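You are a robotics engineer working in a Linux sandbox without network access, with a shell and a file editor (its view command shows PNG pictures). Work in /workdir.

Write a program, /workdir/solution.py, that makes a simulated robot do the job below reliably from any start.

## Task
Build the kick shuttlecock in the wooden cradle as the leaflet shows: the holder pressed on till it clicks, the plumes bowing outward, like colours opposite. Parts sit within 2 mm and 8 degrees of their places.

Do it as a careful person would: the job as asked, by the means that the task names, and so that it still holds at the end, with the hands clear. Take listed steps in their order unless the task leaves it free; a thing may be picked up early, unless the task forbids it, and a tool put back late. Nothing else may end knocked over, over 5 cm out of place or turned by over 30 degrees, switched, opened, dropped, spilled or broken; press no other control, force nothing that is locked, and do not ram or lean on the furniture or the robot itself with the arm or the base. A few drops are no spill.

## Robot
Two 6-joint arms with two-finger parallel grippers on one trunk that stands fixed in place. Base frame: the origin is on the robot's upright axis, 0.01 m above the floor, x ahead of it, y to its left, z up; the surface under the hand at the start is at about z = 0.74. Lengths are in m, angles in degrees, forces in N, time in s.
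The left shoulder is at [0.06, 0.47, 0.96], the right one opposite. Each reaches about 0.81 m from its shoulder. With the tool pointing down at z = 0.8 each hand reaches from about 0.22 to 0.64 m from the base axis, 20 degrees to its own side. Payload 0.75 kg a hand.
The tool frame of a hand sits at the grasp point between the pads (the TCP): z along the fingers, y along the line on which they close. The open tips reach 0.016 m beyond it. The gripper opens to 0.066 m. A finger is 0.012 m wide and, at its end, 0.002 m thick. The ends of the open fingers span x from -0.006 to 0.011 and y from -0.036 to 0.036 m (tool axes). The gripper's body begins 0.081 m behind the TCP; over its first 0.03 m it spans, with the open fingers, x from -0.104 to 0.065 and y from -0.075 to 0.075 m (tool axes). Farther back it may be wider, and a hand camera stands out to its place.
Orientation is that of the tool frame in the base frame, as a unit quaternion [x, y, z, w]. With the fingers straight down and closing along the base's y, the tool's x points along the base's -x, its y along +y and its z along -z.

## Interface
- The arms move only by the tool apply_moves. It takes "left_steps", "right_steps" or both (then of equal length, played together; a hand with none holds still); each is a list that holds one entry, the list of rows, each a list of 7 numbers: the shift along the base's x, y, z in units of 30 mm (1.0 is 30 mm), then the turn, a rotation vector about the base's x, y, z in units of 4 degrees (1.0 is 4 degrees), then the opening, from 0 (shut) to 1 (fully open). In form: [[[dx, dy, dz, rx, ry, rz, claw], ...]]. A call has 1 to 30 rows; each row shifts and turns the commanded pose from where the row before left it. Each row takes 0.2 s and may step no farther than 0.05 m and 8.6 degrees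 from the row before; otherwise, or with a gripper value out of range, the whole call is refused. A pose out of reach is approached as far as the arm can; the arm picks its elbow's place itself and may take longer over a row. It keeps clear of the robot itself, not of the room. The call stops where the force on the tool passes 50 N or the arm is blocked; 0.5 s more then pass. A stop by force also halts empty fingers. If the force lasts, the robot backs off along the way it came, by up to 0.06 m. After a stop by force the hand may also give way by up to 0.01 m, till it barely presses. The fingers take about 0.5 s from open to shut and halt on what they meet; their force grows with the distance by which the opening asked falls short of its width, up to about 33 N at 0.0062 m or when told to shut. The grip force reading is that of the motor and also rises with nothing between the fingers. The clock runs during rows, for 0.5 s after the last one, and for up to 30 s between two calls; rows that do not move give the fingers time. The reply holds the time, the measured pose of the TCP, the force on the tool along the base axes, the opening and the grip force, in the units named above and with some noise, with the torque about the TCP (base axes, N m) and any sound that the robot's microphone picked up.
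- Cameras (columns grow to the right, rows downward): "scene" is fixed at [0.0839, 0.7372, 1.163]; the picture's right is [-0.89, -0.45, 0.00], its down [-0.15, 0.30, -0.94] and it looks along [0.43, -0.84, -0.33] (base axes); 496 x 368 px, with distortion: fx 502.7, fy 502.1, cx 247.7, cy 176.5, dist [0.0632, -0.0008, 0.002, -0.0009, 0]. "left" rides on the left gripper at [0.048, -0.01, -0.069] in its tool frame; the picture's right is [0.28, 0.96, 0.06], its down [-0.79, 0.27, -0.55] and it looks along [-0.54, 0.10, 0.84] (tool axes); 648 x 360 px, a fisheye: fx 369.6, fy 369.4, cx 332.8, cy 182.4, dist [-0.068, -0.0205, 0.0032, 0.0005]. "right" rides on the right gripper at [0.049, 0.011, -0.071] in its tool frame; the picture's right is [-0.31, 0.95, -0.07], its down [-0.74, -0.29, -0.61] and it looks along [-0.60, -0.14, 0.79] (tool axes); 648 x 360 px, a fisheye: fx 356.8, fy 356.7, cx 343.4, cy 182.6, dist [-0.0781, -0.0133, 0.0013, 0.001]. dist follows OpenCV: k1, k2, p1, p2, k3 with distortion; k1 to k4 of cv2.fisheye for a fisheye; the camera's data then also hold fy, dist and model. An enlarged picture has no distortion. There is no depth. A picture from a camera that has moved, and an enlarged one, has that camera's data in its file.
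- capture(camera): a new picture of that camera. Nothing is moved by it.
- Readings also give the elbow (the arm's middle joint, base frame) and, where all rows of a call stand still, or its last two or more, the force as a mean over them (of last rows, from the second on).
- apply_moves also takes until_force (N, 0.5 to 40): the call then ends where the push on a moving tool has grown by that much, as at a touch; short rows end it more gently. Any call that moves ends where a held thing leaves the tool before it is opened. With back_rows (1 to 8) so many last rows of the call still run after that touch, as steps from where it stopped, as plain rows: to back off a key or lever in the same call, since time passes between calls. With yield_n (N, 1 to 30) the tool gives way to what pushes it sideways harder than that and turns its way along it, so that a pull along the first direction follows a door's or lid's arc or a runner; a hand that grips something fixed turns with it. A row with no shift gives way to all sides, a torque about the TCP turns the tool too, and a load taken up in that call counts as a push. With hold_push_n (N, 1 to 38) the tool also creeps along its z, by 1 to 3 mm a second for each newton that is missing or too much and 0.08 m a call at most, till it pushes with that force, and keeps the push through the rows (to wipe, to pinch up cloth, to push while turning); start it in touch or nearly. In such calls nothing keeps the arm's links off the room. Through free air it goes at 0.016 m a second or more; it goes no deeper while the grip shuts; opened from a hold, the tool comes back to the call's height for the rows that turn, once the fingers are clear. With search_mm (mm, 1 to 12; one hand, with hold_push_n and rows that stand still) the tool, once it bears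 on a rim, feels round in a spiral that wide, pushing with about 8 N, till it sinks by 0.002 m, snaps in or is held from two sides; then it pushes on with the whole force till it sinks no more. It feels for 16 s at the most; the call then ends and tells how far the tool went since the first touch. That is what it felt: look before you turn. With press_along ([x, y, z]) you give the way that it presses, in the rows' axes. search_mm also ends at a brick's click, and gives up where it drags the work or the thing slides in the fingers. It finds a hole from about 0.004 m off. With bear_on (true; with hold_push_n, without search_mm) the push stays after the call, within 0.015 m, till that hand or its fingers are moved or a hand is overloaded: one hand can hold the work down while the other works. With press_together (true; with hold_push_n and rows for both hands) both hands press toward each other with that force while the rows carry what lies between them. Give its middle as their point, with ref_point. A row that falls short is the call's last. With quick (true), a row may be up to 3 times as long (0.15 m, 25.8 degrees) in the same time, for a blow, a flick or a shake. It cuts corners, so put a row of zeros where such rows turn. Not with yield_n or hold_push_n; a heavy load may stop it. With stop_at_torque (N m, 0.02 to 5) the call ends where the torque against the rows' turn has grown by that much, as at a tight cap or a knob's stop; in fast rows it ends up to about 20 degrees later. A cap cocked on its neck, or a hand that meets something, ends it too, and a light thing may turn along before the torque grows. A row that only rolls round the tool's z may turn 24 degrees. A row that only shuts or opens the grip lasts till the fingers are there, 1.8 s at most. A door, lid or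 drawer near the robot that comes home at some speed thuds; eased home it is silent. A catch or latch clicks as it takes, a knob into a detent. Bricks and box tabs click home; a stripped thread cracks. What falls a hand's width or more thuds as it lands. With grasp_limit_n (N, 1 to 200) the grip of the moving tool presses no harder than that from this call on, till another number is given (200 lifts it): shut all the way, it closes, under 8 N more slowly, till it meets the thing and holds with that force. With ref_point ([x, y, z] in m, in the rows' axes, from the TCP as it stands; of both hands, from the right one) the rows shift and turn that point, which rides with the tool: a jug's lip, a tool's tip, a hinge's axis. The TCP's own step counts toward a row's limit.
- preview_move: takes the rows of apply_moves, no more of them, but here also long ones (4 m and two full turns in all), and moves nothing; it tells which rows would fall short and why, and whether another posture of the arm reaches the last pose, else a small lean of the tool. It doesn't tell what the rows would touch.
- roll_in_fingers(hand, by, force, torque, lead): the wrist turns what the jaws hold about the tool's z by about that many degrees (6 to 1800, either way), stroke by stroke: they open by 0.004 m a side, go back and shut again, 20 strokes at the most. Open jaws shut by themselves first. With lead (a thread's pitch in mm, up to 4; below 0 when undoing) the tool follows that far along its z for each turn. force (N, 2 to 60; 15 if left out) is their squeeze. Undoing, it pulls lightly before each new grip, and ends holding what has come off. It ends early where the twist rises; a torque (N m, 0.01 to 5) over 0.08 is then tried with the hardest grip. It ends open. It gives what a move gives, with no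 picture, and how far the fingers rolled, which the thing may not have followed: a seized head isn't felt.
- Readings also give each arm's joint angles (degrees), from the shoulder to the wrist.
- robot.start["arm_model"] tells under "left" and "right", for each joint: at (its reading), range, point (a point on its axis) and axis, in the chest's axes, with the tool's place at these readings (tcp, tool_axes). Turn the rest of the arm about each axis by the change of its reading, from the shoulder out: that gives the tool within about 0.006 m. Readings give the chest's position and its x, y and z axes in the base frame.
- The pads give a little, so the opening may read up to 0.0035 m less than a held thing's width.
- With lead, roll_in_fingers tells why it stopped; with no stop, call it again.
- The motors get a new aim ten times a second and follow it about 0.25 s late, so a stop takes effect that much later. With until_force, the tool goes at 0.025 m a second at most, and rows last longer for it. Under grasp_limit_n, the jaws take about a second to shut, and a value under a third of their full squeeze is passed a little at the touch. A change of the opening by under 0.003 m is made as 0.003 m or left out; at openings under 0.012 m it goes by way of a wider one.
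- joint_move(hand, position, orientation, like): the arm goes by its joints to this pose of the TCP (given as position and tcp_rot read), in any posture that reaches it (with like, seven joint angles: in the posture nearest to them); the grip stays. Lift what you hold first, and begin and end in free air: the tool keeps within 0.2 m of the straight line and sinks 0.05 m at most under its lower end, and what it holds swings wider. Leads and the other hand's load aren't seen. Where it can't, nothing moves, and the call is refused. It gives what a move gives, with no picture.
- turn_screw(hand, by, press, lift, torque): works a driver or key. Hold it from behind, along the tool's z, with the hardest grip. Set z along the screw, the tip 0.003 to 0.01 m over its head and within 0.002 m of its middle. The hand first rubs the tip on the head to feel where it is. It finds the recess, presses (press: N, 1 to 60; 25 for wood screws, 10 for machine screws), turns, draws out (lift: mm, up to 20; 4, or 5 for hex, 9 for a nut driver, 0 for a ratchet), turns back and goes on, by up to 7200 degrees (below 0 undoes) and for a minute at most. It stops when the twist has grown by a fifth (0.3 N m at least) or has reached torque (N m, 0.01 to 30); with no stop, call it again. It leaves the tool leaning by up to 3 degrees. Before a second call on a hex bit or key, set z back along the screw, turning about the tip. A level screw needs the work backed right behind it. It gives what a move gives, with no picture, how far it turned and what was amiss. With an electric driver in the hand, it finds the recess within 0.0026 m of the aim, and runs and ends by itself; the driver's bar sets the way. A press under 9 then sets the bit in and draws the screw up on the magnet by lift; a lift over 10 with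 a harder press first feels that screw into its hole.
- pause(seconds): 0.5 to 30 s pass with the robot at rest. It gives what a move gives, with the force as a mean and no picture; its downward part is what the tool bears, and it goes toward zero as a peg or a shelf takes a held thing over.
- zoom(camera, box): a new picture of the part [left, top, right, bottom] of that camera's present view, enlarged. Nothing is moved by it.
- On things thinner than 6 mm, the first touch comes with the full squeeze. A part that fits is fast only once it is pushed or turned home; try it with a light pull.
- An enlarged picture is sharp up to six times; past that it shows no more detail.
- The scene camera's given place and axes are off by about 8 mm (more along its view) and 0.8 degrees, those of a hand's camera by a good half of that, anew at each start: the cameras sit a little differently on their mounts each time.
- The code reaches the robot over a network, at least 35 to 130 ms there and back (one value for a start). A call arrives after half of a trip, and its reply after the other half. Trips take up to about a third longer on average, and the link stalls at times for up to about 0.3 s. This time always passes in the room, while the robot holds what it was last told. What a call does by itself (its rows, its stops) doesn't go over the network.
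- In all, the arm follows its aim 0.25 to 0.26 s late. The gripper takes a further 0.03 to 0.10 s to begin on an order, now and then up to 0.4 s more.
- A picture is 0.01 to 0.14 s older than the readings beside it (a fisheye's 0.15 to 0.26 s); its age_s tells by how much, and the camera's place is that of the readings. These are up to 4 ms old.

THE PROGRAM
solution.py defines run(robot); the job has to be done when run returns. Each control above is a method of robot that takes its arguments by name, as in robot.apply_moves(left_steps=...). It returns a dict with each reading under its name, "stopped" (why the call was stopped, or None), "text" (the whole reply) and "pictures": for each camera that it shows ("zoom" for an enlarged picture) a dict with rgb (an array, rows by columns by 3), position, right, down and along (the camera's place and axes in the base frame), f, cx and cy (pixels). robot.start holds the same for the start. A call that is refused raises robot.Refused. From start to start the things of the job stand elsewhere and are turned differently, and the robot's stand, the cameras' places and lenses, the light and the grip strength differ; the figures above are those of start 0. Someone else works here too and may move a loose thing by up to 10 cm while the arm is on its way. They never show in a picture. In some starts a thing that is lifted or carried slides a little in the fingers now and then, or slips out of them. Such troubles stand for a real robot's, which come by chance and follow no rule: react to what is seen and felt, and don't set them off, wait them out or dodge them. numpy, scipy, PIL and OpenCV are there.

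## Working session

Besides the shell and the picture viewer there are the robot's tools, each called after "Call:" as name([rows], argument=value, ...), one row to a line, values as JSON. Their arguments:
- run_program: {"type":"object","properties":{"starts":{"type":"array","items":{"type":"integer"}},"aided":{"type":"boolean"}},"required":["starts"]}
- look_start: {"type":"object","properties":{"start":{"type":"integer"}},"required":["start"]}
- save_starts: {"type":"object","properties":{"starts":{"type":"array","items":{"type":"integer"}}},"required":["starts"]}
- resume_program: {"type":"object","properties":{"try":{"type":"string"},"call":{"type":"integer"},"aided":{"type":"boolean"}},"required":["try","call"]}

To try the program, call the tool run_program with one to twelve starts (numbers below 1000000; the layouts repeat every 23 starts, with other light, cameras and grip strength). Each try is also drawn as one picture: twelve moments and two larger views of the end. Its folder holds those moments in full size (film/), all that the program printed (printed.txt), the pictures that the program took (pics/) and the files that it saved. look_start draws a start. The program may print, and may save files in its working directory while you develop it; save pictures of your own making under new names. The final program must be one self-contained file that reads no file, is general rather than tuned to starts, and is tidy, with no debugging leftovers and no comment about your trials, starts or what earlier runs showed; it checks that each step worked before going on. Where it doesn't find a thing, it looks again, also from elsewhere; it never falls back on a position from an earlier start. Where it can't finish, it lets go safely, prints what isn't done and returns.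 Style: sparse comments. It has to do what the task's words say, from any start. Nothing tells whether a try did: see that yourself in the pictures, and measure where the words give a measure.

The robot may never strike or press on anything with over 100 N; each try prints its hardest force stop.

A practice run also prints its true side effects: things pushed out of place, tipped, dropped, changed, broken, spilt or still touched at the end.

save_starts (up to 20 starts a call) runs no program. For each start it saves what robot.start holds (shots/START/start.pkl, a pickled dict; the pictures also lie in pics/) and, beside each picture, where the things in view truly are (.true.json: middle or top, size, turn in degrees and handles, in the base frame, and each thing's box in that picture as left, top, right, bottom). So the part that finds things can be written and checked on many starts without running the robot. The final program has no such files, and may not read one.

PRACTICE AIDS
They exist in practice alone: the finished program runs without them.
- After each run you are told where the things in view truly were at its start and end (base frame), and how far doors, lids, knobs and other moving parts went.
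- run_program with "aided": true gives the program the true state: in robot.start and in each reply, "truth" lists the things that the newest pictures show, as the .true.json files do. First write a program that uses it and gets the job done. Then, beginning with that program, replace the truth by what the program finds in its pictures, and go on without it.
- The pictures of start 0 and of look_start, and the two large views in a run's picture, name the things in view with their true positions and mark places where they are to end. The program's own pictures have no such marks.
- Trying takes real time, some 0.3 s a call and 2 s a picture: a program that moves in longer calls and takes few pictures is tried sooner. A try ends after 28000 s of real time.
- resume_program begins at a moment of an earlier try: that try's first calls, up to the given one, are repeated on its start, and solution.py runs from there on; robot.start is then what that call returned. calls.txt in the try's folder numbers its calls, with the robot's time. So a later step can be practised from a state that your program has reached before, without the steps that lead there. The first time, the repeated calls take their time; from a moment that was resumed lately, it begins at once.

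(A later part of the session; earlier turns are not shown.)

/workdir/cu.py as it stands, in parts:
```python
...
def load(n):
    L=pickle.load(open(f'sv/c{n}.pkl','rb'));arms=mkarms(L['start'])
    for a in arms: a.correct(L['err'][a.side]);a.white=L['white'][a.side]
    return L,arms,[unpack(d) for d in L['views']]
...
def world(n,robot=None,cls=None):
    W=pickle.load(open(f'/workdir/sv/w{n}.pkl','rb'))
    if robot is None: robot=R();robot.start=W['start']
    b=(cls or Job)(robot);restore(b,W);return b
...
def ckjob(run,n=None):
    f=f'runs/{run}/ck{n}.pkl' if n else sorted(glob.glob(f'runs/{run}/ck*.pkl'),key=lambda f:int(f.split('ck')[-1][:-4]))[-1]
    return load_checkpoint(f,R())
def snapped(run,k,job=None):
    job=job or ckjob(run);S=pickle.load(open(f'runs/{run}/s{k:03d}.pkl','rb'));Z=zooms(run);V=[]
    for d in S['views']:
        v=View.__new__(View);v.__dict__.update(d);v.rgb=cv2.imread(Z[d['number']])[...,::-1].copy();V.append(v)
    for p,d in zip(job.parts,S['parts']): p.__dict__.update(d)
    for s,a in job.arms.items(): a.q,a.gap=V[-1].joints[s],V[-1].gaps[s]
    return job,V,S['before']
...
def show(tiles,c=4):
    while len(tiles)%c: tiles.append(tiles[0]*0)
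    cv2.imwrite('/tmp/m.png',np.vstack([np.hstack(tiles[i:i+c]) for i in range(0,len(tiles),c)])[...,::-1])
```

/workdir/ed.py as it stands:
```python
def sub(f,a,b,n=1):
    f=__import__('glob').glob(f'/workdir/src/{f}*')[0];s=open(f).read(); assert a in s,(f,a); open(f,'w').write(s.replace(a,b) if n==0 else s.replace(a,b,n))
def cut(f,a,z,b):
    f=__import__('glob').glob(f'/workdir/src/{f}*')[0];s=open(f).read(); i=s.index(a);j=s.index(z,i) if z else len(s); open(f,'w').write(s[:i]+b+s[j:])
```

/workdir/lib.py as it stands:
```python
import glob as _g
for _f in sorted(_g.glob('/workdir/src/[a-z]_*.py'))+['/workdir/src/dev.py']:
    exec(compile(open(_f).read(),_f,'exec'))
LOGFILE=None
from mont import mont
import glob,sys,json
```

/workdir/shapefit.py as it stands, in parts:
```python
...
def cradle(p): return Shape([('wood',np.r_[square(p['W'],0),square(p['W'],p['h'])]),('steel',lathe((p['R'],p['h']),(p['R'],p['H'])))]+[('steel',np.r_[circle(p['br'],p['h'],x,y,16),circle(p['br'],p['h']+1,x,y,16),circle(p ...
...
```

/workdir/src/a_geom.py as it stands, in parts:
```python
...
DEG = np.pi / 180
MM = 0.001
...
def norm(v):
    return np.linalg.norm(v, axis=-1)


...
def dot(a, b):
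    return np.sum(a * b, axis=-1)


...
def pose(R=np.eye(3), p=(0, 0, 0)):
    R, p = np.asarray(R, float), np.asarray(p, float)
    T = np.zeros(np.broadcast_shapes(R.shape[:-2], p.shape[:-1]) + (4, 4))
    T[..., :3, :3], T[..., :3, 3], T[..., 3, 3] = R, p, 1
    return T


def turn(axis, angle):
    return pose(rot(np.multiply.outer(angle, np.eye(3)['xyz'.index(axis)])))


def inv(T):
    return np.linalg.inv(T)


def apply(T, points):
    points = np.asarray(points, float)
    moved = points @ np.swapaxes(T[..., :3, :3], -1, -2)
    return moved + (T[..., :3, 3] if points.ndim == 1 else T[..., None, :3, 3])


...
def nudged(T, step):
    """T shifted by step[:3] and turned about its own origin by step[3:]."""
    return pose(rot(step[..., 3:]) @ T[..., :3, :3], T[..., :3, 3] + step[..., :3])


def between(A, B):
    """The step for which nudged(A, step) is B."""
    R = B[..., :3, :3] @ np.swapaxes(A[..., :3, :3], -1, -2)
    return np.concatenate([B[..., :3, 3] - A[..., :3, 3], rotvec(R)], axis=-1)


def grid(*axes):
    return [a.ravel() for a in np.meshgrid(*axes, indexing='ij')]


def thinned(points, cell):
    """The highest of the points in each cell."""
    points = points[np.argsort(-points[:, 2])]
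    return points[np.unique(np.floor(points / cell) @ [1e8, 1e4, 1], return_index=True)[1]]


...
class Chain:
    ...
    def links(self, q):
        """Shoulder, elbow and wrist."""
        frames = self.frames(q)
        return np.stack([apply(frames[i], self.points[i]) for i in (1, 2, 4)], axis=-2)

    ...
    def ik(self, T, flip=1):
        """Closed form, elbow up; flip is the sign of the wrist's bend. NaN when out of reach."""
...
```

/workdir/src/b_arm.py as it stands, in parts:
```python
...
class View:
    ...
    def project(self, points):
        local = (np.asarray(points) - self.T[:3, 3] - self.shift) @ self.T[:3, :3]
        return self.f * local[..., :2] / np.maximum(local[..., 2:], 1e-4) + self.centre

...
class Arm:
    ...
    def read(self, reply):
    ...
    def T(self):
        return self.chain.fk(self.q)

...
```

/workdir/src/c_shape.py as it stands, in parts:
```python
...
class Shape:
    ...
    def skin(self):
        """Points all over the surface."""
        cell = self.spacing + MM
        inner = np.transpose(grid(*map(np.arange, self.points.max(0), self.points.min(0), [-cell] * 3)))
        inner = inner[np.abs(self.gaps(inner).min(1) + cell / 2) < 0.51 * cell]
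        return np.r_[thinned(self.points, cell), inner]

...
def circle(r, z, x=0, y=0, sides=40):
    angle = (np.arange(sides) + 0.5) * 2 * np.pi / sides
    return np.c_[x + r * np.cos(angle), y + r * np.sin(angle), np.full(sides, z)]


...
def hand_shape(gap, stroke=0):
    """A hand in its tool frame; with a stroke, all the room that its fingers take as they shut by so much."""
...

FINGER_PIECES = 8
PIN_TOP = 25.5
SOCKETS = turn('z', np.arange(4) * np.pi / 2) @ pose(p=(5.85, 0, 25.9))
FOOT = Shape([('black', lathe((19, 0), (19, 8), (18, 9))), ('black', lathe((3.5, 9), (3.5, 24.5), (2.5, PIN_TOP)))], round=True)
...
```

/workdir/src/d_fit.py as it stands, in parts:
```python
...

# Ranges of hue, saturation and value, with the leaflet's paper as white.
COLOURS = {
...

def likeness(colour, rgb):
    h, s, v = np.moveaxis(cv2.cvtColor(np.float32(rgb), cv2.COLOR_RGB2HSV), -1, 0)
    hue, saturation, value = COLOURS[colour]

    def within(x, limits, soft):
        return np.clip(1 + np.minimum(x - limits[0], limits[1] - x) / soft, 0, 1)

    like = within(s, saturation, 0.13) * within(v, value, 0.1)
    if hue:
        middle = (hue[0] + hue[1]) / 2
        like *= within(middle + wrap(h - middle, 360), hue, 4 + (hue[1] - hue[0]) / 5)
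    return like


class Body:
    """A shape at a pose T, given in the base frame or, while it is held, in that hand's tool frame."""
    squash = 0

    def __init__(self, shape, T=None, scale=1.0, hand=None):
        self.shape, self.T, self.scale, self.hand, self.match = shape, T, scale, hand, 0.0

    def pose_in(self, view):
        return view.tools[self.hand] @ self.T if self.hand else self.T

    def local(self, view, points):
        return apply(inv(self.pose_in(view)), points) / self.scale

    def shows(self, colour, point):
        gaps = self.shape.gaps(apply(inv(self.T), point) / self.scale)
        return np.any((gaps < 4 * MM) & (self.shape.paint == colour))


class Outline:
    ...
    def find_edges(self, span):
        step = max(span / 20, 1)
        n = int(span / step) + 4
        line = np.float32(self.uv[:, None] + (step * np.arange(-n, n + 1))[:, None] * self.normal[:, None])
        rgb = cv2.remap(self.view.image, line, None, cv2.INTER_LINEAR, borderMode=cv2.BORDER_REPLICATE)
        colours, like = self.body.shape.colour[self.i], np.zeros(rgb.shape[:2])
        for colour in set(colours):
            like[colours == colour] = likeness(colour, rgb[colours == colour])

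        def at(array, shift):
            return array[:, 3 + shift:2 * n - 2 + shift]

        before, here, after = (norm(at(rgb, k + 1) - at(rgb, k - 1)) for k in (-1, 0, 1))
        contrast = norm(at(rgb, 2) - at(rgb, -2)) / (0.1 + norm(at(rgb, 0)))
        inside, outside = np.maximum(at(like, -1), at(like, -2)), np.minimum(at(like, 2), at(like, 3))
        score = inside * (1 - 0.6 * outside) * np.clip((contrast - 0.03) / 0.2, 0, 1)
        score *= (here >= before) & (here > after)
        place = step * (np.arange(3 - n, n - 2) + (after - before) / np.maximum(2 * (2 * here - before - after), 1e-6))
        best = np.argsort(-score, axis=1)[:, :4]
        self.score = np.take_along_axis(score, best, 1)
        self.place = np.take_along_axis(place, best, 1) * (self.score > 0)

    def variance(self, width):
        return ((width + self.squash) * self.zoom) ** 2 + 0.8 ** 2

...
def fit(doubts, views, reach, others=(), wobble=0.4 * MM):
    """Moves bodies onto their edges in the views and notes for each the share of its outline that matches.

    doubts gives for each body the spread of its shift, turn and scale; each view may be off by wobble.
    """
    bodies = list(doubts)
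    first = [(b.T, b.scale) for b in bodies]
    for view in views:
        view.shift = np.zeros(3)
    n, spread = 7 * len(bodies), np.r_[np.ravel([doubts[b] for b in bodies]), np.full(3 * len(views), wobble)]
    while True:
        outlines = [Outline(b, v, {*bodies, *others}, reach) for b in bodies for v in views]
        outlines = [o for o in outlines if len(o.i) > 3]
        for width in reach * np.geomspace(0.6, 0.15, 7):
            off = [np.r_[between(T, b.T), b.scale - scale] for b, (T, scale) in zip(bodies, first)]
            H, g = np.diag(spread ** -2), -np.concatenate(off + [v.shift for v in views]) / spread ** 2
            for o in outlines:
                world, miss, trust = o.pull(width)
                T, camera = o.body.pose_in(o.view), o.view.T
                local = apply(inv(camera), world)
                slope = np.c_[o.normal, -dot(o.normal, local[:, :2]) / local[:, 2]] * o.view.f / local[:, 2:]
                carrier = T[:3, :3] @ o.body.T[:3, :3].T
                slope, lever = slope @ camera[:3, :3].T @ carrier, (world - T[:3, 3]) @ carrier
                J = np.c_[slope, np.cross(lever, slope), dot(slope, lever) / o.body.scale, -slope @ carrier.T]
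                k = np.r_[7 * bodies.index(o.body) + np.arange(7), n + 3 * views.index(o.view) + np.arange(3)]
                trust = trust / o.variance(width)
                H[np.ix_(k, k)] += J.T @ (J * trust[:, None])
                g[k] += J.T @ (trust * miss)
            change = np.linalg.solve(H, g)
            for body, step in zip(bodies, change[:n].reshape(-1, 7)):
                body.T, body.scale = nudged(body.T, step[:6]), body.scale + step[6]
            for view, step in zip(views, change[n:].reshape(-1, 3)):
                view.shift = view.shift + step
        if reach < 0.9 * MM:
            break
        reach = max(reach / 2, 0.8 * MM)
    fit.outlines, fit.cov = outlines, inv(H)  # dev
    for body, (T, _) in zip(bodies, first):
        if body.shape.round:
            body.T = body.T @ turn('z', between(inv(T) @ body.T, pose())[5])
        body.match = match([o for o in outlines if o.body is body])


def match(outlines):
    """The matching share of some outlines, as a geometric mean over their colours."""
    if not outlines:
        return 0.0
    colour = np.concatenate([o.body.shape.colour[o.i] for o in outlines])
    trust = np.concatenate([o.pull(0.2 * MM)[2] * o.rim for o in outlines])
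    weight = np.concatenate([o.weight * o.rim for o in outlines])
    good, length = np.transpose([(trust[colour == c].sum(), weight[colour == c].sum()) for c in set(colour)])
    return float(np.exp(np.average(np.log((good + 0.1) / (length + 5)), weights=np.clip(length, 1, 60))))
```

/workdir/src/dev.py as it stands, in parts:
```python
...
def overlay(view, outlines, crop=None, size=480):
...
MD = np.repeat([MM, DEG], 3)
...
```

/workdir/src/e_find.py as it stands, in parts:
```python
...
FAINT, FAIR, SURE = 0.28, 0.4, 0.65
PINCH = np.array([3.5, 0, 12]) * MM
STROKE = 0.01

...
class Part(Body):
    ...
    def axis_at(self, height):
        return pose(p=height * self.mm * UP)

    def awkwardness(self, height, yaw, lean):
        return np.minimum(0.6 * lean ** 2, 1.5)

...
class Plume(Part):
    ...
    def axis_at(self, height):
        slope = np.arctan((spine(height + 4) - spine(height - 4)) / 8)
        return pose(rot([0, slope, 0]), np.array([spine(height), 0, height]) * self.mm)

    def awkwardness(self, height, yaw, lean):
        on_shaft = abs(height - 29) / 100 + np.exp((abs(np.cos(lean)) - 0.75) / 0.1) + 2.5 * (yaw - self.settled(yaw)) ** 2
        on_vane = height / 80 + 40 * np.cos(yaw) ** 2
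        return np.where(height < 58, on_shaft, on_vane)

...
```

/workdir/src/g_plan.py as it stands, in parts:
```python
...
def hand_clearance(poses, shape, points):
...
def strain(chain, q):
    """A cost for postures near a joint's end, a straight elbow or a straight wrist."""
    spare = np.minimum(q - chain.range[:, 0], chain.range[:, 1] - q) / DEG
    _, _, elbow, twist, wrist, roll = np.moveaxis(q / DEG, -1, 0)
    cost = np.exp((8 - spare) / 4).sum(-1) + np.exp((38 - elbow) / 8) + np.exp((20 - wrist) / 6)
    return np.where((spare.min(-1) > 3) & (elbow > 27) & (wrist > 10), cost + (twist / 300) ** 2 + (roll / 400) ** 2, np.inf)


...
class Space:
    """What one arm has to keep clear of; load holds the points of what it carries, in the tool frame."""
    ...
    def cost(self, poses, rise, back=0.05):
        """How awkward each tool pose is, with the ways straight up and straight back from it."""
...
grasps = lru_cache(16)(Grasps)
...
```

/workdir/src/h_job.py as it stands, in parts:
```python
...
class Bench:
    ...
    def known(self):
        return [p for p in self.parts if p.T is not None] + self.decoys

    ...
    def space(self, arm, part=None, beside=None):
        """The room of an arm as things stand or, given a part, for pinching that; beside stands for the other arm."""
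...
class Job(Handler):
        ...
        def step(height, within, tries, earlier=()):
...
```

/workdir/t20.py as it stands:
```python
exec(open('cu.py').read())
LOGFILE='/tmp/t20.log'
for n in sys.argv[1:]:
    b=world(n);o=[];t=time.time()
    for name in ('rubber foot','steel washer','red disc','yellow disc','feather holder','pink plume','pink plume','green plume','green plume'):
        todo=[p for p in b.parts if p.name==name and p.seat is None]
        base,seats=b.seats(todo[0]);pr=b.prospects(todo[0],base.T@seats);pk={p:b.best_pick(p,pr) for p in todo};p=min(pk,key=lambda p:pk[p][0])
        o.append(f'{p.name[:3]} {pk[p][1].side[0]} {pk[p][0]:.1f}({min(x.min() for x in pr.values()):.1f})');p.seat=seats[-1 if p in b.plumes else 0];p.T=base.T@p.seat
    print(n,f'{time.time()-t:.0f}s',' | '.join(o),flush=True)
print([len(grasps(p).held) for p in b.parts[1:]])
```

```bash
cd /workdir && (OMP_NUM_THREADS=1 python t20.py 3 5 10 13 > /tmp/a.txt &  OMP_NUM_THREADS=1 python t20.py 0 1 4 6 > /tmp/b.txt; wait); cat /tmp/a.txt /tmp/b.txt; cat > t26.py <<'EOF'
exec(open('cu.py').read())
for n in [k for k in range(20) if k!=11]:
    b=world(n);print(n,b.cradle.T[:2,3].round(3)*1000,round(np.arctan2(b.cradle.T[1,0],b.cradle.T[0,0])/DEG),end=' | ')
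EOF
python t26.py
```

```text
3 13s rub l 1.3(0.2) | ste l 5.5(5.2) | red l 3.2(2.4) | yel l 2.7(2.4) | fea l 0.3(0.2) | pin r 1.1(0.3) | pin l 1.6(0.5) | gre r 10.0(1.4) | gre l inf(3.4)
5 15s rub l 1.3(0.2) | ste l 5.6(5.3) | red l 2.7(2.4) | yel l 2.7(2.4) | fea l 0.4(0.3) | pin l 0.9(0.3) | pin l 1.5(0.5) | gre r 2.7(1.3) | gre l 134570.9(2.1)
10 13s rub l 0.5(0.4) | ste l 6.6(6.2) | red l 3.3(2.9) | yel l 3.2(2.7) | fea r 0.6(0.4) | pin r 0.8(0.4) | pin r 1.5(0.6) | gre r 5.5(1.4) | gre r 22.0(1.7)
13 17s rub l 1.8(0.2) | ste l 6.1(5.7) | red l 3.0(2.6) | yel l 2.9(2.4) | fea l 0.4(0.3) | pin l 0.6(0.3) | pin l 1.7(0.6) | gre r 4.1(1.2) | gre l 14.3(1.9)
[384, 864, 864, 864, 403, 403, 403, 403, 864]
0 11s rub r 0.3(0.2) | ste r 8.4(5.4) | red r 3.6(2.5) | yel l 4.4(2.4) | fea r 0.4(0.3) | pin r 1.5(0.3) | pin r 7.2(0.8) | gre l 3.4(1.2) | gre r 8.3(1.9)
1 16s rub r 0.2(0.1) | ste r 5.7(4.7) | red r 2.7(2.1) | yel r 3.2(2.2) | fea r 0.2(0.2) | pin r 0.7(0.3) | pin l 2.0(0.9) | gre r 4.4(1.2) | gre r 6.4(1.4)
4 15s rub l 0.5(0.1) | ste r 6.8(4.6) | red r 4.6(2.0) | yel r 3.1(2.4) | fea r 0.5(0.2) | pin r 0.9(0.3) | pin r 5.2(0.6) | gre l 3.4(1.4) | gre l 6.4(1.4)
6 11s rub l 0.4(0.3) | ste l 6.1(5.7) | red l 3.2(2.8) | yel l 3.0(2.7) | fea l 0.4(0.3) | pin r 1.4(0.4) | pin l 6.0(0.5) | gre l 4.3(1.4) | gre r 6.4(1.8)
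[384, 864, 864, 864, 391, 391, 391, 391, 864]
0 [474. -66.] 1 | 1 [443. -93.] -11 | 2 [438. -13.] -7 | 3 [497.  96.] -13 | 4 [406. -60.] -14 | 5 [467.  56.] -5 | 6 [502.  44.] 12 | 7 [477. -83.] -3 | 8 [500. 127.] -1 | 9 [482.  25.] -2 | 10 [482.   6.] 14 | 12 [ 465. -122.] -8 | 13 [478.  40.] 1 | 14 [485. -77.] -3 | 15 [ 474. -227.] -1 | 16 [ 469. -130.] -9 | 17 [ 492. -151.] -11 | 18 [449. 147.] 8 | 19 [ 458. -124.] -3 | 
```

```bash
cd /workdir && cat > t27.py <<'EOF'
exec(open('cu.py').read())
LOGFILE='/tmp/t20.log'
for n in sys.argv[1:]:
    b=world(n)
    for p in (b.foot,b.washer,b.red,b.yellow,b.holder):
        base,seats=b.seats(p);p.seat=seats[0];p.T=base.T@p.seat
    for p in b.plumes:
        g=grasps(p);h=np.round(apply(g.first,PINCH)[:,2]/p.mm);o=[];best=99
        for a in b.arms.values():
            c=b.space(a,p).cost(p.T@g.first,0.04)+g.first_cost
            o.append(a.side[0]+' '+' '.join(f'{min(c[h==k].min(),99):.0f}' for k in p.grips));best=min(best,c.min())
        if best>2.5: print(n,p.vane,p.T[:3,3]/MM-[0,0,b.table/MM],p.T[:3,2],'x',p.T[:3,0],*o,flush=True)
EOF
(OMP_NUM_THREADS=1 python t27.py 0 1 2 3 4 5 6 7 8 9 > /tmp/a.txt &  OMP_NUM_THREADS=1 python t27.py 10 12 13 14 15 16 17 18 19 > /tmp/b.txt; wait); cat /tmp/a.txt /tmp/b.txt; ls v | head -50
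```

```text
0 pink [638.35 -13.69   1.75] [-0.   -0.97  0.24] x [ 0.69 -0.18 -0.7 ] l 99 99 99 99 99 99 r 99 14 12 99 99 99
3 green [646.79  33.41   3.49] [-0.03 -0.97  0.24] x [ 0.7  -0.19 -0.69] l 99 99 99 99 99 99 r 99 99 99 99 99 99
4 green [531.86   1.78  10.46] [ 0.55 -0.83  0.08] x [ 0.8   0.49 -0.35] l 3 4 5 99 99 99 r 5 4 4 99 99 99
5 green [718.41  71.91   1.97] [-0.56  0.79  0.24] x [-0.68 -0.28 -0.67] l 99 99 99 84 99 99 r 99 99 99 99 99 99
6 green [724.6   39.03   2.73] [-0.2   0.96  0.18] x [-0.87 -0.09 -0.48] l 99 99 99 4 4 4 r 99 99 99 99 99 99
13 green [498.2   73.6   14.53] [ 0.62 -0.78 -0.03] x [0.78 0.62 0.  ] l 6 5 3 4 99 99 r 95 28 8 99 99 99
a.png
b.png
h0.png
h1.png
h10.png
h12.png
h13.png
h14.png
h15.png
h16.png
h17.png
h18.png
h19.png
h2.png
h3.png
h4.png
h5.png
h6.png
h7.png
h8.png
h9.png
l1
l2
m.png
o0.png
o1.png
o10.png
o12.png
o13.png
o14.png
o15.png
o16.png
o17.png
o18.png
o19.png
o2.png
o3.png
o4.png
o5.png
o6.png
o7.png
o8.png
o9.png
```

```bash
cd /workdir && cat > t28.py <<'EOF'
exec(open('cu.py').read())
LOGFILE='/tmp/t20.log'
tiles=[]
for a in sys.argv[1:]:
    n,x,y=map(int,a.split(','))
    b=world(n);L,arms,V=load(n)
    p=min(b.plumes,key=lambda p:norm(p.T[:2,3]/MM-[x,y]));c=apply(p.T,p.shape.middle)
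    V=[v for v in V if np.all(abs(v.project(c)-v.size/2)<v.size/2-70)];V.sort(key=lambda v:norm(v.T[:3,3]-c))
    for v in (V[0],V[min(2,len(V)-1)]):
        uv=v.project(c);k=400/(0.26*v.f/norm(v.T[:3,3]-c));tiles.append(cv2.warpAffine(v.rgb,np.array([[k,0,200-k*uv[0]],[0,k,200-k*uv[1]]]),(400,400),flags=cv2.INTER_CUBIC))
    im=np.full((400,400,3),255,np.uint8)
    def px(P): return np.int32(np.c_[200-(P[:,1]-c[1])*1300,200-(P[:,0]-c[0])*1300])
    R=b.room[np.argsort(b.room[:,2])]
    for q,z in zip(px(R),R[:,2]-b.table): cv2.circle(im,tuple(map(int,q)),2,[int(x) for x in cv2.applyColorMap(np.uint8([[min(z*2800,255)]]),cv2.COLORMAP_JET)[0,0,::-1]],-1)
    for o in b.parts:
        for q in px(b.skin(o)): cv2.circle(im,tuple(map(int,q)),0,(0,0,0),-1)
    tiles.append(im)
    class R: pass
show(tiles,3)
EOF
OMP_NUM_THREADS=1 python t28.py 3,646,33 5,718,72 0,638,-14
```

```text
(no output)
```

View /tmp/m.png

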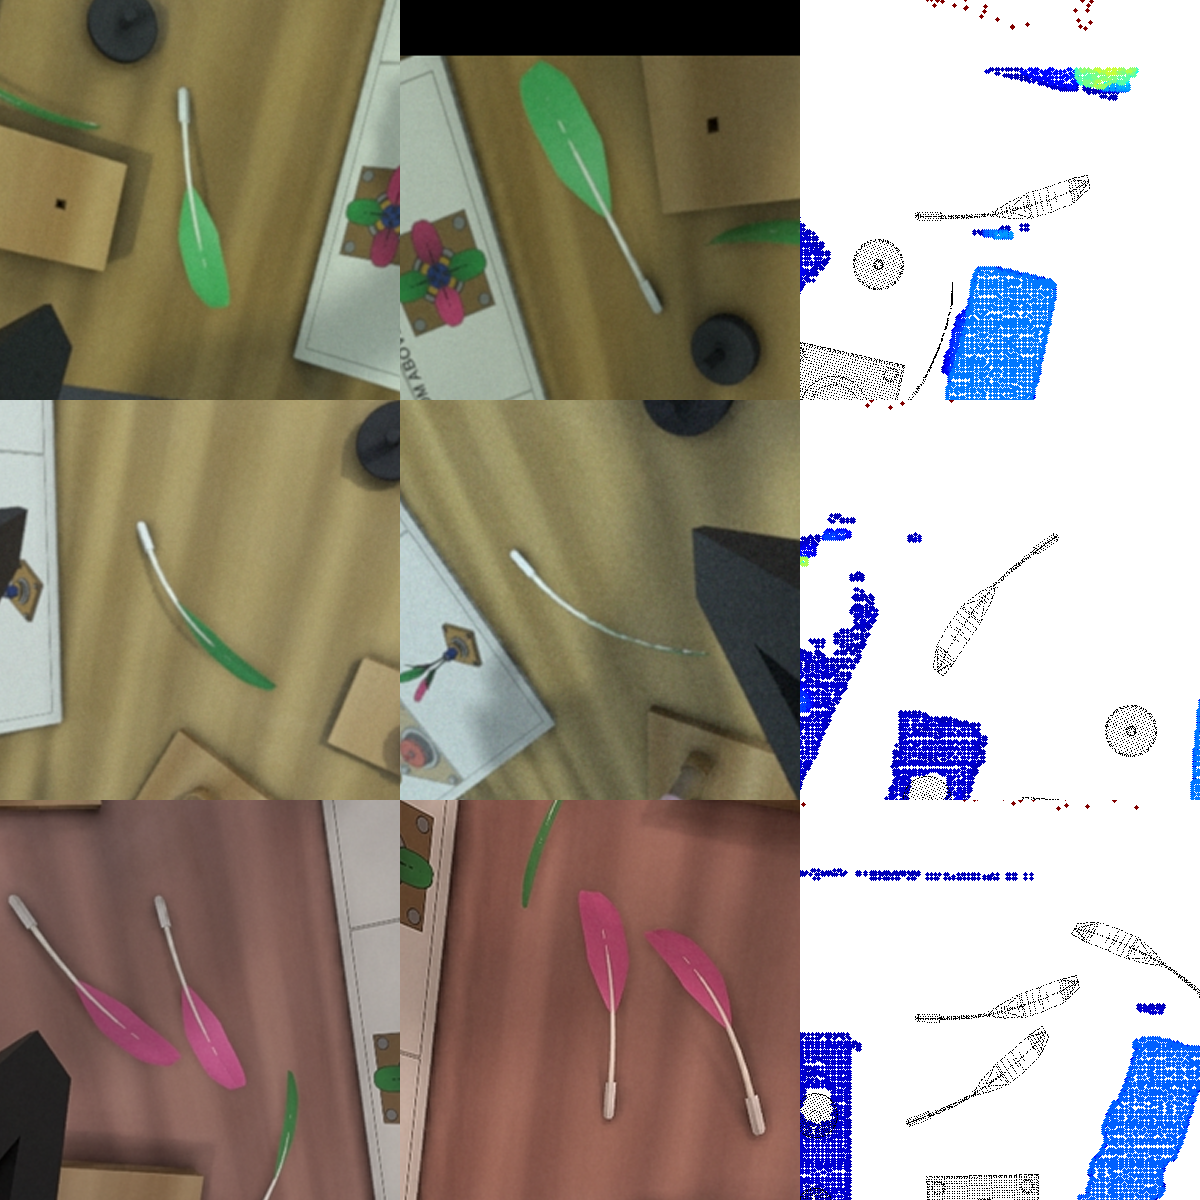

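```bash
cd /workdir && cat > t29.py <<'EOF'
exec(open('cu.py').read())
LOGFILE='/tmp/t20.log'
for a in sys.argv[1:]:
    n,x,y=map(int,a.split(','))
    b=world(n);p=min(b.plumes,key=lambda p:norm(p.T[:2,3]/MM-[x,y]))
    for o in (b.foot,b.washer,b.red,b.yellow,b.holder):
        base,seats=b.seats(o);o.seat=seats[0];o.T=base.T@o.seat
    skin=thinned(p.shape.skin*p.scale,3*MM)
    for skew,op in ((0,13),(15,17),(-15,17),(30,22),(-30,22),(45,28),(-45,28)):
        height,yaw,lean=grid((11,29,39,48,55,93,107,120),np.arange(0,360,15)*DEG,np.arange(-180,180,10)*DEG)
        axes=np.array([p.axis_at(h) for h in height]);G=axes@turn('z',yaw)@turn('x',skew*DEG)@turn('y',np.pi+lean)@pose(p=-PINCH)
        c0=p.awkwardness(height,yaw,lean);o=[]
        for arm in b.arms.values():
            s=strain(arm.chain,arm.chain.ik(p.T@G));k=np.flatnonzero((s<40)&(c0<5))
            if len(k): k=k[hand_clearance(G[k],hand_shape((op-4)*MM),skin)>0]
            if not len(k): o.append('-');continue
            sp=b.space(arm,p);sp=Space(arm,b.table,sp.points,hand_shape(op*MM,(op-3)*MM));c=sp.cost(p.T@G[k],.04)+c0[k];j=k[c.argmin()];T=p.T@G[j]
            o.append(f'{arm.side[0]} {c.min():.1f} aw {c0[j]:.1f} strain {s[j]:.1f} h{height[j]} z{T[:3,2]} y{T[:3,1]}')
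        print(n,skew,*o,flush=True)
EOF
(OMP_NUM_THREADS=1 python t29.py 3,646,33 5,718,72 > /tmp/a.txt &  OMP_NUM_THREADS=1 python t29.py 0,638,-14 6,724,39 > /tmp/b.txt; wait); cat /tmp/a.txt /tmp/b.txt
```

```text
3 0 l inf aw 0.3 strain 7.8 h11 z[ 0.59 -0.65 -0.48] y[0.72 0.14 0.68] r inf aw 0.4 strain 5.9 h55 z[ 0.75  0.4  -0.52] y[-0.52 -0.13 -0.85]
3 15 l inf aw 0.4 strain 8.0 h11 z[ 0.66 -0.62 -0.42] y[ 0.49 -0.07  0.87] r inf aw 1.2 strain 7.8 h48 z[ 0.64  0.63 -0.45] y[-0.24 -0.39 -0.89]
3 -15 l inf aw 0.3 strain 7.6 h11 z[ 0.68 -0.62 -0.4 ] y[0.7  0.39 0.6 ] r inf aw 1.0 strain 8.1 h48 z[ 0.75  0.5  -0.43] y[0.24 0.39 0.89]
3 30 - r inf aw 0.3 strain 8.2 h48 z[ 0.74  0.44 -0.51] y[ 0.66 -0.37  0.65]
3 -30 - -
3 45 l inf aw 0.4 strain 9.4 h11 z[ 0.66 -0.42 -0.62] y[-0.64 -0.75 -0.17] -
3 -45 l inf aw 0.4 strain 7.1 h11 z[ 0.67 -0.42 -0.61] y[-0.34  0.55 -0.76] -
5 0 l 5.1 aw 3.8 strain 0.9 h93 z[ 0.72  0.03 -0.7 ] y[0.46 0.74 0.5 ] -
5 15 l 6.2 aw 2.1 strain 4.0 h55 z[ 0.5  -0.47 -0.73] y[ 0.47  0.85 -0.22] -
5 -15 l 4.4 aw 1.2 strain 1.5 h93 z[ 0.75  0.11 -0.65] y[0.55 0.45 0.71] -
5 30 l 6.5 aw 3.0 strain 3.4 h55 z[ 0.7  -0.16 -0.69] y[0.27 0.96 0.04] -
5 -30 l 6.1 aw 1.3 strain 3.6 h107 z[ 0.64  0.24 -0.73] y[0.66 0.32 0.68] -
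5 45 l 10.6 aw 4.2 strain 1.9 h120 z[ 0.5   0.17 -0.85] y[-0.78 -0.35 -0.52] -
5 -45 l 10.3 aw 4.2 strain 0.4 h120 z[ 0.56  0.01 -0.83] y[0.78 0.35 0.52] -
0 0 - r 10.2 aw 0.3 strain 3.1 h55 z[ 0.64  0.21 -0.74] y[-0.72 -0.17 -0.67]
0 15 - r 8.0 aw 0.3 strain 3.9 h48 z[ 0.45  0.44 -0.78] y[-0.67 -0.42 -0.62]
0 -15 - r 8.2 aw 0.3 strain 4.1 h48 z[ 0.45  0.44 -0.78] y[0.67 0.42 0.62]
0 30 - r 16.4 aw 0.4 strain 4.0 h48 z[ 0.56  0.26 -0.78] y[ 0.81 -0.36  0.46]
0 -30 - r 8.6 aw 0.4 strain 3.2 h39 z[ 0.6   0.37 -0.71] y[-0.8   0.37 -0.48]
0 45 - r 48.7 aw 0.2 strain 4.0 h48 z[ 0.75  0.12 -0.65] y[ 0.59 -0.58  0.57]
0 -45 - r 5.1 aw 1.1 strain 3.2 h39 z[ 0.59  0.39 -0.71] y[-0.74  0.62 -0.27]
6 0 l 3.9 aw 1.5 strain 1.4 h120 z[ 0.68  0.03 -0.74] y[-0.49 -0.73 -0.47] -
6 15 l 4.8 aw 1.2 strain 3.2 h93 z[ 0.76 -0.1  -0.65] y[0.51 0.72 0.48] -
6 -15 l 3.7 aw 1.3 strain 1.8 h107 z[ 0.62 -0.22 -0.76] y[0.77 0.38 0.51] -
6 30 l 5.0 aw 1.5 strain 1.5 h120 z[ 0.56 -0.07 -0.83] y[-0.8  -0.32 -0.51] -
6 -30 l 5.1 aw 1.5 strain 1.6 h120 z[ 0.56 -0.07 -0.83] y[0.8  0.32 0.51] -
6 45 l 5.9 aw 1.5 strain 1.1 h120 z[ 0.48 -0.26 -0.84] y[-0.87 -0.07 -0.48] -
6 -45 l 5.8 aw 1.5 strain 1.1 h120 z[ 0.48 -0.26 -0.84] y[0.87 0.07 0.48] -
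```

```bash
cd /workdir && cat > t30.py <<'EOF'
exec(open('cu.py').read())
for n in (0,3,5):
    b=world(n)
    for a in b.arms.values():
        c=a.chain;P=c.points
        print(n,a.side,c.shoulder/MM,norm(P[2]-P[1])/MM,norm(P[4]-P[2])/MM,norm(c.tool[:3,3]-P[4])/MM,b.table,a.error[:6]/DEG)
print(c.range/DEG)
for e in (0,5,11,15,20,27,35,45):
    q=np.radians([0,60,e,0,40,0]);L=a.nominal.links(q);print(e,round(norm(L[2]-L[0])/MM,1),end='; ')
print()
for n in [k for k in range(20) if k!=11]:
    b=world(n);print(n,np.sort([min(norm((apply(p.T,p.axis_at(48)[:3,3])-a.chain.shoulder)[:2]) for a in b.arms.values()) for p in b.plumes])[-2:]*1000//1,
      np.array([min(norm((p.T[:3,3]-a.chain.shoulder)[:2]) for a in b.arms.values()) for p in (b.foot,b.holder,b.washer,b.red,b.yellow)])*1000//1)
EOF
OMP_NUM_THREADS=1 python t30.py
```

```text
0 left [ 59.37 471.37 959.86] 305.85525988611 299.9745489204043 199.75207132843457 0.741014567760957 [ 0.18  0.17 -0.45 -0.25 -2.17  0.88]
0 right [  60.62 -471.38  960.14] 305.88478223017233 300.03553122921954 199.75439920061825 0.741014567760957 [-0.69  0.38 -0.44  1.85 -0.96 -0.64]
3 left [ 60.43 469.62 959.31] 305.79503152886997 300.05330242748084 199.75319773448058 0.7600932320138354 [-0.22 -0.68  0.09 -1.17  0.6   1.61]
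3 right [  58.77 -469.64  960.69] 305.8754070673925 299.9576704332107 199.7514705903737 0.7600932320138354 [ 0.73  0.01  0.13 -0.59 -2.92 -1.04]
5 left [ 58.87 468.99 958.62] 305.8727513198911 300.0282320049231 199.7499937421776 0.7478922986235472 [ 0.76 -0.18  0.06 -3.17  1.27  2.03]
5 right [  60.93 -469.51  961.18] 305.88273897034463 299.9356264267384 199.7421587947822 0.7478922986235472 [-0.65  0.14  0.23  2.28  1.3  -1.6 ]
[[-175.  175.]
 [-104.   70.]
 [   2.  178.]
 [-175.  175.]
 [-105.  126.]
 [-175.  175.]]
0 602.9; 5 604.9; 11 605.8; 15 605.5; 20 604.0; 27 600.1; 35 592.8; 45 579.7; 
0 [665. 711.] [491. 350. 596. 546. 648.]
1 [555. 602.] [358. 498. 597. 552. 634.]
2 [565. 577.] [629. 433. 549. 503. 599.]
3 [626. 743.] [683. 518. 537. 610. 464.]
4 [616. 659.] [545. 521. 648. 685. 594.]
5 [594. 724.] [682. 428. 474. 544. 408.]
6 [663. 753.] [479. 507. 498. 546. 459.]
7 [628. 653.] [470. 447. 624. 679. 574.]
8 [644. 670.] [372. 459. 435. 479. 396.]
9 [642. 647.] [500. 550. 477. 439. 522.]
10 [659. 667.] [431. 555. 566. 519. 618.]
12 [590. 652.] [500. 471. 653. 589. 694.]
13 [537. 637.] [699. 416. 520. 472. 574.]
14 [631. 684.] [474. 342. 635. 578. 696.]
15 [563. 624.] [384. 637. 555. 623. 489.]
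16 [603. 624.] [419. 500. 608. 670. 548.]
17 [602. 662.] [554. 513. 572. 619. 530.]
18 [563. 686.] [313. 449. 411. 357. 469.]
19 [588. 679.] [629. 531. 618. 668. 572.]
```

```bash
cd /workdir && sed -i 's/sp.cost(p.T@G\[k\],.04)/sp.cost(p.T@G[k],.04,.018)/' t29.py && (OMP_NUM_THREADS=1 python t29.py 3,646,33 5,718,72 > /tmp/a.txt &  OMP_NUM_THREADS=1 python t29.py 0,638,-14 > /tmp/b.txt; wait); cat /tmp/a.txt /tmp/b.txt
```

```text
3 0 l inf aw 0.3 strain 7.8 h11 z[ 0.59 -0.65 -0.48] y[0.72 0.14 0.68] r inf aw 0.4 strain 5.9 h55 z[ 0.75  0.4  -0.52] y[-0.52 -0.13 -0.85]
3 15 l inf aw 0.4 strain 8.0 h11 z[ 0.66 -0.62 -0.42] y[ 0.49 -0.07  0.87] r inf aw 1.2 strain 7.8 h48 z[ 0.64  0.63 -0.45] y[-0.24 -0.39 -0.89]
3 -15 l inf aw 0.3 strain 7.6 h11 z[ 0.68 -0.62 -0.4 ] y[0.7  0.39 0.6 ] r inf aw 1.0 strain 8.1 h48 z[ 0.75  0.5  -0.43] y[0.24 0.39 0.89]
3 30 - r inf aw 0.3 strain 8.2 h48 z[ 0.74  0.44 -0.51] y[ 0.66 -0.37  0.65]
3 -30 - -
3 45 l inf aw 0.4 strain 9.4 h11 z[ 0.66 -0.42 -0.62] y[-0.64 -0.75 -0.17] -
3 -45 l inf aw 0.4 strain 7.1 h11 z[ 0.67 -0.42 -0.61] y[-0.34  0.55 -0.76] -
5 0 l 5.1 aw 3.8 strain 0.9 h93 z[ 0.72  0.03 -0.7 ] y[0.46 0.74 0.5 ] -
5 15 l 6.2 aw 3.0 strain 3.1 h55 z[ 0.62 -0.35 -0.7 ] y[0.51 0.86 0.02] -
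5 -15 l 4.4 aw 1.2 strain 1.5 h93 z[ 0.75  0.11 -0.65] y[0.55 0.45 0.71] -
5 30 l 6.5 aw 3.0 strain 3.4 h55 z[ 0.7  -0.16 -0.69] y[0.27 0.96 0.04] -
5 -30 l 6.1 aw 1.3 strain 3.6 h107 z[ 0.64  0.24 -0.73] y[0.66 0.32 0.68] -
5 45 l 10.6 aw 4.2 strain 1.9 h120 z[ 0.5   0.17 -0.85] y[-0.78 -0.35 -0.52] -
5 -45 l 10.3 aw 4.2 strain 0.4 h120 z[ 0.56  0.01 -0.83] y[0.78 0.35 0.52] -
0 0 - r 10.2 aw 0.3 strain 3.1 h55 z[ 0.64  0.21 -0.74] y[-0.72 -0.17 -0.67]
0 15 - r 8.0 aw 0.3 strain 3.9 h48 z[ 0.45  0.44 -0.78] y[-0.67 -0.42 -0.62]
0 -15 - r 8.2 aw 0.3 strain 4.1 h48 z[ 0.45  0.44 -0.78] y[0.67 0.42 0.62]
0 30 - r 16.4 aw 0.4 strain 4.0 h48 z[ 0.56  0.26 -0.78] y[ 0.81 -0.36  0.46]
0 -30 - r 8.6 aw 0.4 strain 3.2 h39 z[ 0.6   0.37 -0.71] y[-0.8   0.37 -0.48]
0 45 - r 48.7 aw 0.2 strain 4.0 h48 z[ 0.75  0.12 -0.65] y[ 0.59 -0.58  0.57]
0 -45 - r 5.1 aw 1.1 strain 3.2 h39 z[ 0.59  0.39 -0.71] y[-0.74  0.62 -0.27]
```

```bash
cd /workdir && cat > t31.py <<'EOF'
exec(open('cu.py').read())
b=world(3);p=min(b.plumes,key=lambda p:norm(p.T[:2,3]/MM-[646,33]))
for a in b.arms.values():
  for h in (11,48):
    c=apply(p.T,p.axis_at(h)[:3,3]);r=(c-a.chain.shoulder)[:2];az=np.arctan2(r[1],r[0]);print(a.side,h,c/MM,b.table,norm(r))
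    for el in (30,34,38,42,46):
      o=[]
      for roll in (0,180):
        T=pose(p=c)@turn('z',az)@turn('y',np.pi/2+el*DEG)@turn('z',roll*DEG)@pose(p=-PINCH)
        q=a.chain.ik(T);C=apply(T,np.concatenate(hand_shape(.013).pieces));o+=[(q/DEG).round(),strain(a.chain,q).round(1),round((C[:,2].min()-b.table)/MM)]
      print('  ',el,*o)
EOF
OMP_NUM_THREADS=1 python t31.py
```

```text
left 11 [646.43  22.52 766.26] 0.7600932320138354 0.7370848052390466
   30 [  38.   66.   55. -176.    0.  176.] inf -4 [  38.   66.   56. -178.    2.   -3.] inf -33
   34 [38. 66. 52.  1.  6. -2.] inf 0 [ 38.  66.  54.   1.   4. 178.] inf -23
   38 [38. 67. 48.  1. 13. -2.] inf 0 [ 38.  67.  50.   1.  11. 178.] inf -12
   42 [38. 69. 42.  1. 21. -2.] inf 0 [ 38.  68.  45.   1.  19. 178.] inf -1
   46 [38. 72. 34.  1. 30. -2.] inf 0 [ 38.  70.  38.   1.  28. 178.] inf 0
left 48 [646.96 -14.56 773.56] 0.7600932320138354 0.7605532707302914
   30 [40. 71. 42.  1.  6. -2.] inf 3 [ 40.  71.  44.   1.   5. 178.] inf -26
   34 [40. 73. 37.  1. 14. -2.] inf 7 [ 40.  72.  40.   1.  12. 178.] inf -15
   38 [40. 75. 29.  1. 23. -2.] inf 7 [ 40.  74.  34.   1.  20. 178.] inf -5
   42 [nan nan nan nan nan nan] inf 8 [ 40.  78.  23.   1.  31. 178.] inf 6
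   46 [nan nan nan nan nan nan] inf 8 [nan nan nan nan nan nan] inf 8
right 11 [646.43  22.52 766.26] 0.7600932320138354 0.7665312290121632
   30 [39. 75. 36.  1. 12.  0.] inf -4 [  39.   74.   39.    1.   10. -180.] inf -33
   34 [39. 76. 30.  1. 20.  1.] inf 0 [  39.   75.   34.    1.   18. -179.] inf -23
   38 [39. 82. 17.  1. 32.  1.] inf 0 [  39.   78.   25.    1.   27. -179.] inf -12
   42 [nan nan nan nan nan nan] inf 0 [nan nan nan nan nan nan] inf -1
   46 [nan nan nan nan nan nan] inf 0 [nan nan nan nan nan nan] inf 0
right 48 [646.96 -14.56 773.56] 0.7600932320138354 0.7436771888117641
   30 [37. 67. 52.  6.  4. -4.] inf 3 [ 37.  66.  54. 127.   3.  54.] inf -26
   34 [37. 67. 48.  2. 11.  0.] 7.9 7 [  37.   67.   50.    2.   10. -180.] inf -15
   38 [37. 68. 44.  1. 19.  1.] inf 7 [  37.   67.   46.    1.   17. -179.] inf -5
   42 [37. 70. 37.  1. 28.  1.] inf 8 [  37.   69.   41.    1.   25. -179.] inf 6
   46 [37. 74. 27.  1. 38.  1.] inf 8 [  37.   72.   33.    1.   34. -179.] inf 8
```

```bash
cd /workdir && cp -r src old/src_033
grep -h -A12 'insert feather' runs/031_start14/log.txt runs/032_start2/log.txt runs/032_start8/log.txt >/dev/null; for d in 031_start14 032_start2 032_start8; do awk '/insert feather/{f=1} f&&/( off |pressed|placed|NOTE)/{print} /placed feather/{exit}' runs/$d/log.txt | sed 's/  */ /g' | cut -c1-150 | tail -n 8; done
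python - <<'EOF'
from ed import *
sub('d_','''def likeness(colour, rgb):
''','''def likeness(colour, rgb, shade=0.0):
    """How well pixels go with a colour; shade is what they count where they are too dark for it."""
''')
sub('d_','''    like = within(s, saturation, 0.13) * within(v, value, 0.1)
''','''    like = within(s, saturation, 0.13) * np.maximum(within(v, value, 0.1), shade * within(2.5 * v, value, 0.15))
''')
sub('d_','likeness(colour, rgb[colours == colour])','likeness(colour, rgb[colours == colour], 0.5)')
sub('d_','''    squash = 0

    def __init__(self, shape, T=None, scale=1.0, hand=None):
        self.shape, self.T, self.scale, self.hand, self.match = shape, T, scale, hand, 0.0
''','''    squash = match = seen = 0.0

    def __init__(self, shape, T=None, scale=1.0, hand=None):
        self.shape, self.T, self.scale, self.hand = shape, T, scale, hand

    @property
    def pivot(self):
        return apply(inv(self.T), PINCH) if self.hand else self.shape.middle * self.scale

    def belied(self, least):
        """Whether the last fit speaks against this pose, which it cannot if it saw little of the body."""
        return self.match < least * self.seen / (self.seen + 30)
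''')
sub('d_','''    """Moves bodies onto their edges in the views and notes for each the share of its outline that matches.

    doubts gives for each body the spread of its shift, turn and scale; each view may be off by wobble.
    """
    bodies = list(doubts)
    first = [(b.T, b.scale) for b in bodies]
''','''    """Moves bodies onto their edges in the views and notes how much of each is seen, and what share of that matches.

    doubts gives for each body the spread of its shift, its turn about its pivot and its scale; each view may be off by wobble.
    """
    bodies = list(doubts)
    first, pivots = [(b.T, b.scale) for b in bodies], {b: pose(p=b.pivot) for b in bodies}
''')
sub('d_','between(T, b.T), b.scale - scale]','between(T @ pivots[b], b.T @ pivots[b]), b.scale - scale]')
sub('d_','''                J = np.c_[slope, np.cross(lever, slope), dot(slope, lever) / o.body.scale, -slope @ carrier.T]
''','''                turning = np.cross(lever - o.body.T[:3, :3] @ pivots[o.body][:3, 3], slope)
                J = np.c_[slope, turning, dot(slope, lever) / o.body.scale, -slope @ carrier.T]
''')
sub('d_','trust = trust / o.variance(width)\n','trust = trust / o.variance(width) / ALIKE\n')
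sub('d_','''                body.T, body.scale = nudged(body.T, step[:6]), body.scale + step[6]
''','''                body.T, body.scale = nudged(body.T @ pivots[body], step[:6]) @ inv(pivots[body]), body.scale + step[6]
''')
sub('d_','        body.match = match([o','        body.match, body.seen = match([o')
sub('d_','''    """The matching share of some outlines, as a geometric mean over their colours."""
    if not outlines:
        return 0.0
''','''    """The matching share of some outlines, as a geometric mean over their colours, and their length."""
    if not outlines:
        return 0.0, 0.0
''')
sub('d_','weights=np.clip(length, 1, 60))))\n','weights=np.clip(length, 1, 60)))), float(length.sum())\n')
sub('d_','''# Ranges of hue''','''# So many neighbouring points of an outline share their error.
ALIKE = 8
# Ranges of hue''')
sub('e_','PINCH = np.array([3.5, 0, 12]) * MM\n','')
sub('c_','FINGER_PIECES = 8\n','FINGER_PIECES = 8\nPINCH = np.array([3.5, 0, 12]) * MM\n')
EOF
cat > t32.py <<'EOF'
exec(open('cu.py').read())
run='033_start14';tiles=[];job=ckjob(run);VV=[]
def doubt(s,t): return np.r_[[s*MM]*3,[t*DEG]*3,1e-5]
for k in (7,8,9,10):
    job,V,before=snapped(run,k,job);VV+=V
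    if k==7: p=[p for p in job.plumes if p.vane=='pink' and p.seat is None][0];body=Body(p.shape,p.T,p.scale)
    fit({body:doubt(1.5,1.2)},VV,{7:5,8:2}.get(k,1)*MM,[o for o in job.known() if o is not p]);M=pose(p=body.pivot)
    print(k,body.match,body.seen,between(p.T@M,body.T@M)/MD,VV[-1].shift/MM);tiles.append(overlay(VV[-1],fit.outlines,1.25,400))
for k in (11,12,17,18):
    job,V,before=snapped(run,k,job)
    p.T=inv(VV[-1].tools[p.hand])@body.T if k<13 else before[job.parts.index(p)];T0=p.T
    fit({p:doubt(1.5,6)},V,5*MM,job.known(),.01*MM);print(k,p.match,p.seen,between(T0,p.T)/MD,p.pivot/MM);tiles.append(overlay(V[-1],fit.outlines,1.25,400))
show(tiles)
EOF
OMP_NUM_THREADS=1 python t32.py
```

```text
[909] off [ 0.41 -0.33 6.92 -1.47 -1.78 0.15] [-6. -7.2 5.6] [-0.93 0.39 16.48]
[928] pressed 16 [-3.8 -5.4 17.8] [478.48 -75.79 816.38]
[945] off [ 0.41 0.04 3.81 -1.54 -1.8 -0.15] [-0.5 2.2 7.3] [-0.94 0.32 16.16]
[970] NOTE 524.6 None snap
[970] pressed 24 [ 2.6 0. 22. ] [478.76 -75.88 811.58]
[997] off [-0.18 0.12 -0.49 -1.12 -0.31 0.11] [3.1 3.4 4.4] [-0.87 0.21 15.97]
[1013] off [ 0.38 -0.17 -0.32 -0. 0.21 0. ]
[1013] placed feather holder [ 0.38 -0.17 -0.32 -0. 0.21 0. ]
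[446] off [ 0.13 -0.35 11.16 0.03 -0.21 0.02] [-1.7 0.7 1.7] [-0.77 -0.14 17.01]
[453] off [ 0.41 -0.31 6.67 -0.05 0.01 -0.07] [-0.3 0.2 3.9] [-0.8 -0.2 17.07]
[460] off [ 0.16 -0.4 6.16 0.1 -0.22 0.02] [-0.2 -0.3 5.1] [-0.55 -0.18 17.08]
[481] NOTE 335.5 None snap
[481] pressed 16 [ 3.3 -3.2 15.6] [436.21 -12.56 805.03]
[513] off [-0.19 0.74 -0.73 0.12 0.19 0.03] [ 1.2 -0.1 3. ] [-0.92 -0.21 16.82]
[526] off [-0.23 0.49 0.01 -0.1 -0.34 -0.02]
[526] placed feather holder [-0.23 0.49 0.01 -0.1 -0.34 -0.02]
[554] off [ 0.72 0.16 16.52 0.17 0.04 0.23] [ 0.8 -1.8 1.8] [-0.41 0.46 17.45]
[563] off [ 0.23 0.26 10.9 0.32 0.01 0.14] [-1.1 1.1 2.4] [-0.45 0.63 17.36]
[569] off [ 0.22 -0.1 6.82 0.52 -0.27 0.26] [1.2 0. 5. ] [-0.12 0.55 17.13]
[591] NOTE 428.1 None snap
[591] pressed 16 [ 2.6 -1.5 15.5] [500.54 125.84 803.29]
[619] off [ 0.06 0.08 -0.38 0.26 0.23 0. ] [ 5.3 -3.4 3.4] [-0.15 0.63 17.04]
[628] off [ 0.23 0.07 -0.32 0.13 0.14 -0.11]
[628] placed feather holder [ 0.23 0.07 -0.32 0.13 0.14 -0.11]
7 0.03649870582576821 158.4831697227662 [ 1.74 -0.78  0.35 -0.14  0.61 -0.48] [-0.12  0.06 -0.02]
8 0.05257380748355849 275.209494544079 [ 1.36  0.8  -1.13  0.08  0.22 -0.11] [ 0.27 -0.29  0.03]
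9 0.11476230064416046 394.786282567113 [ 3.05  1.04 -2.22  0.71  0.22 -1.33] [-0.09 -0.    0.01]
10 0.15948974741668176 514.5566412020797 [ 2.25  0.81 -2.38  0.38  0.09 -1.15] [0.22 0.19 0.13]
11 0.5429837857463476 101.14899513636465 [ 0.89 -0.52 -3.46  0.26  1.03 -0.32] [ 4.89 -0.3  52.38]
12 0.29314398937573544 101.0575989856469 [ 0.29  4.19 -2.5   0.77  2.32 -1.55] [ 0.68 -4.22 51.83]
17 0.5922907806871895 10.897162907823697 [0.32 0.04 0.13 0.76 0.16 0.12] [ 0.13 -0.39 10.7 ]
18 0.38361368038326693 20.29770530394647 [-0.95 -1.29 -0.57  0.02  2.47 -0.18] [-1.73 -1.9  10.66]
```

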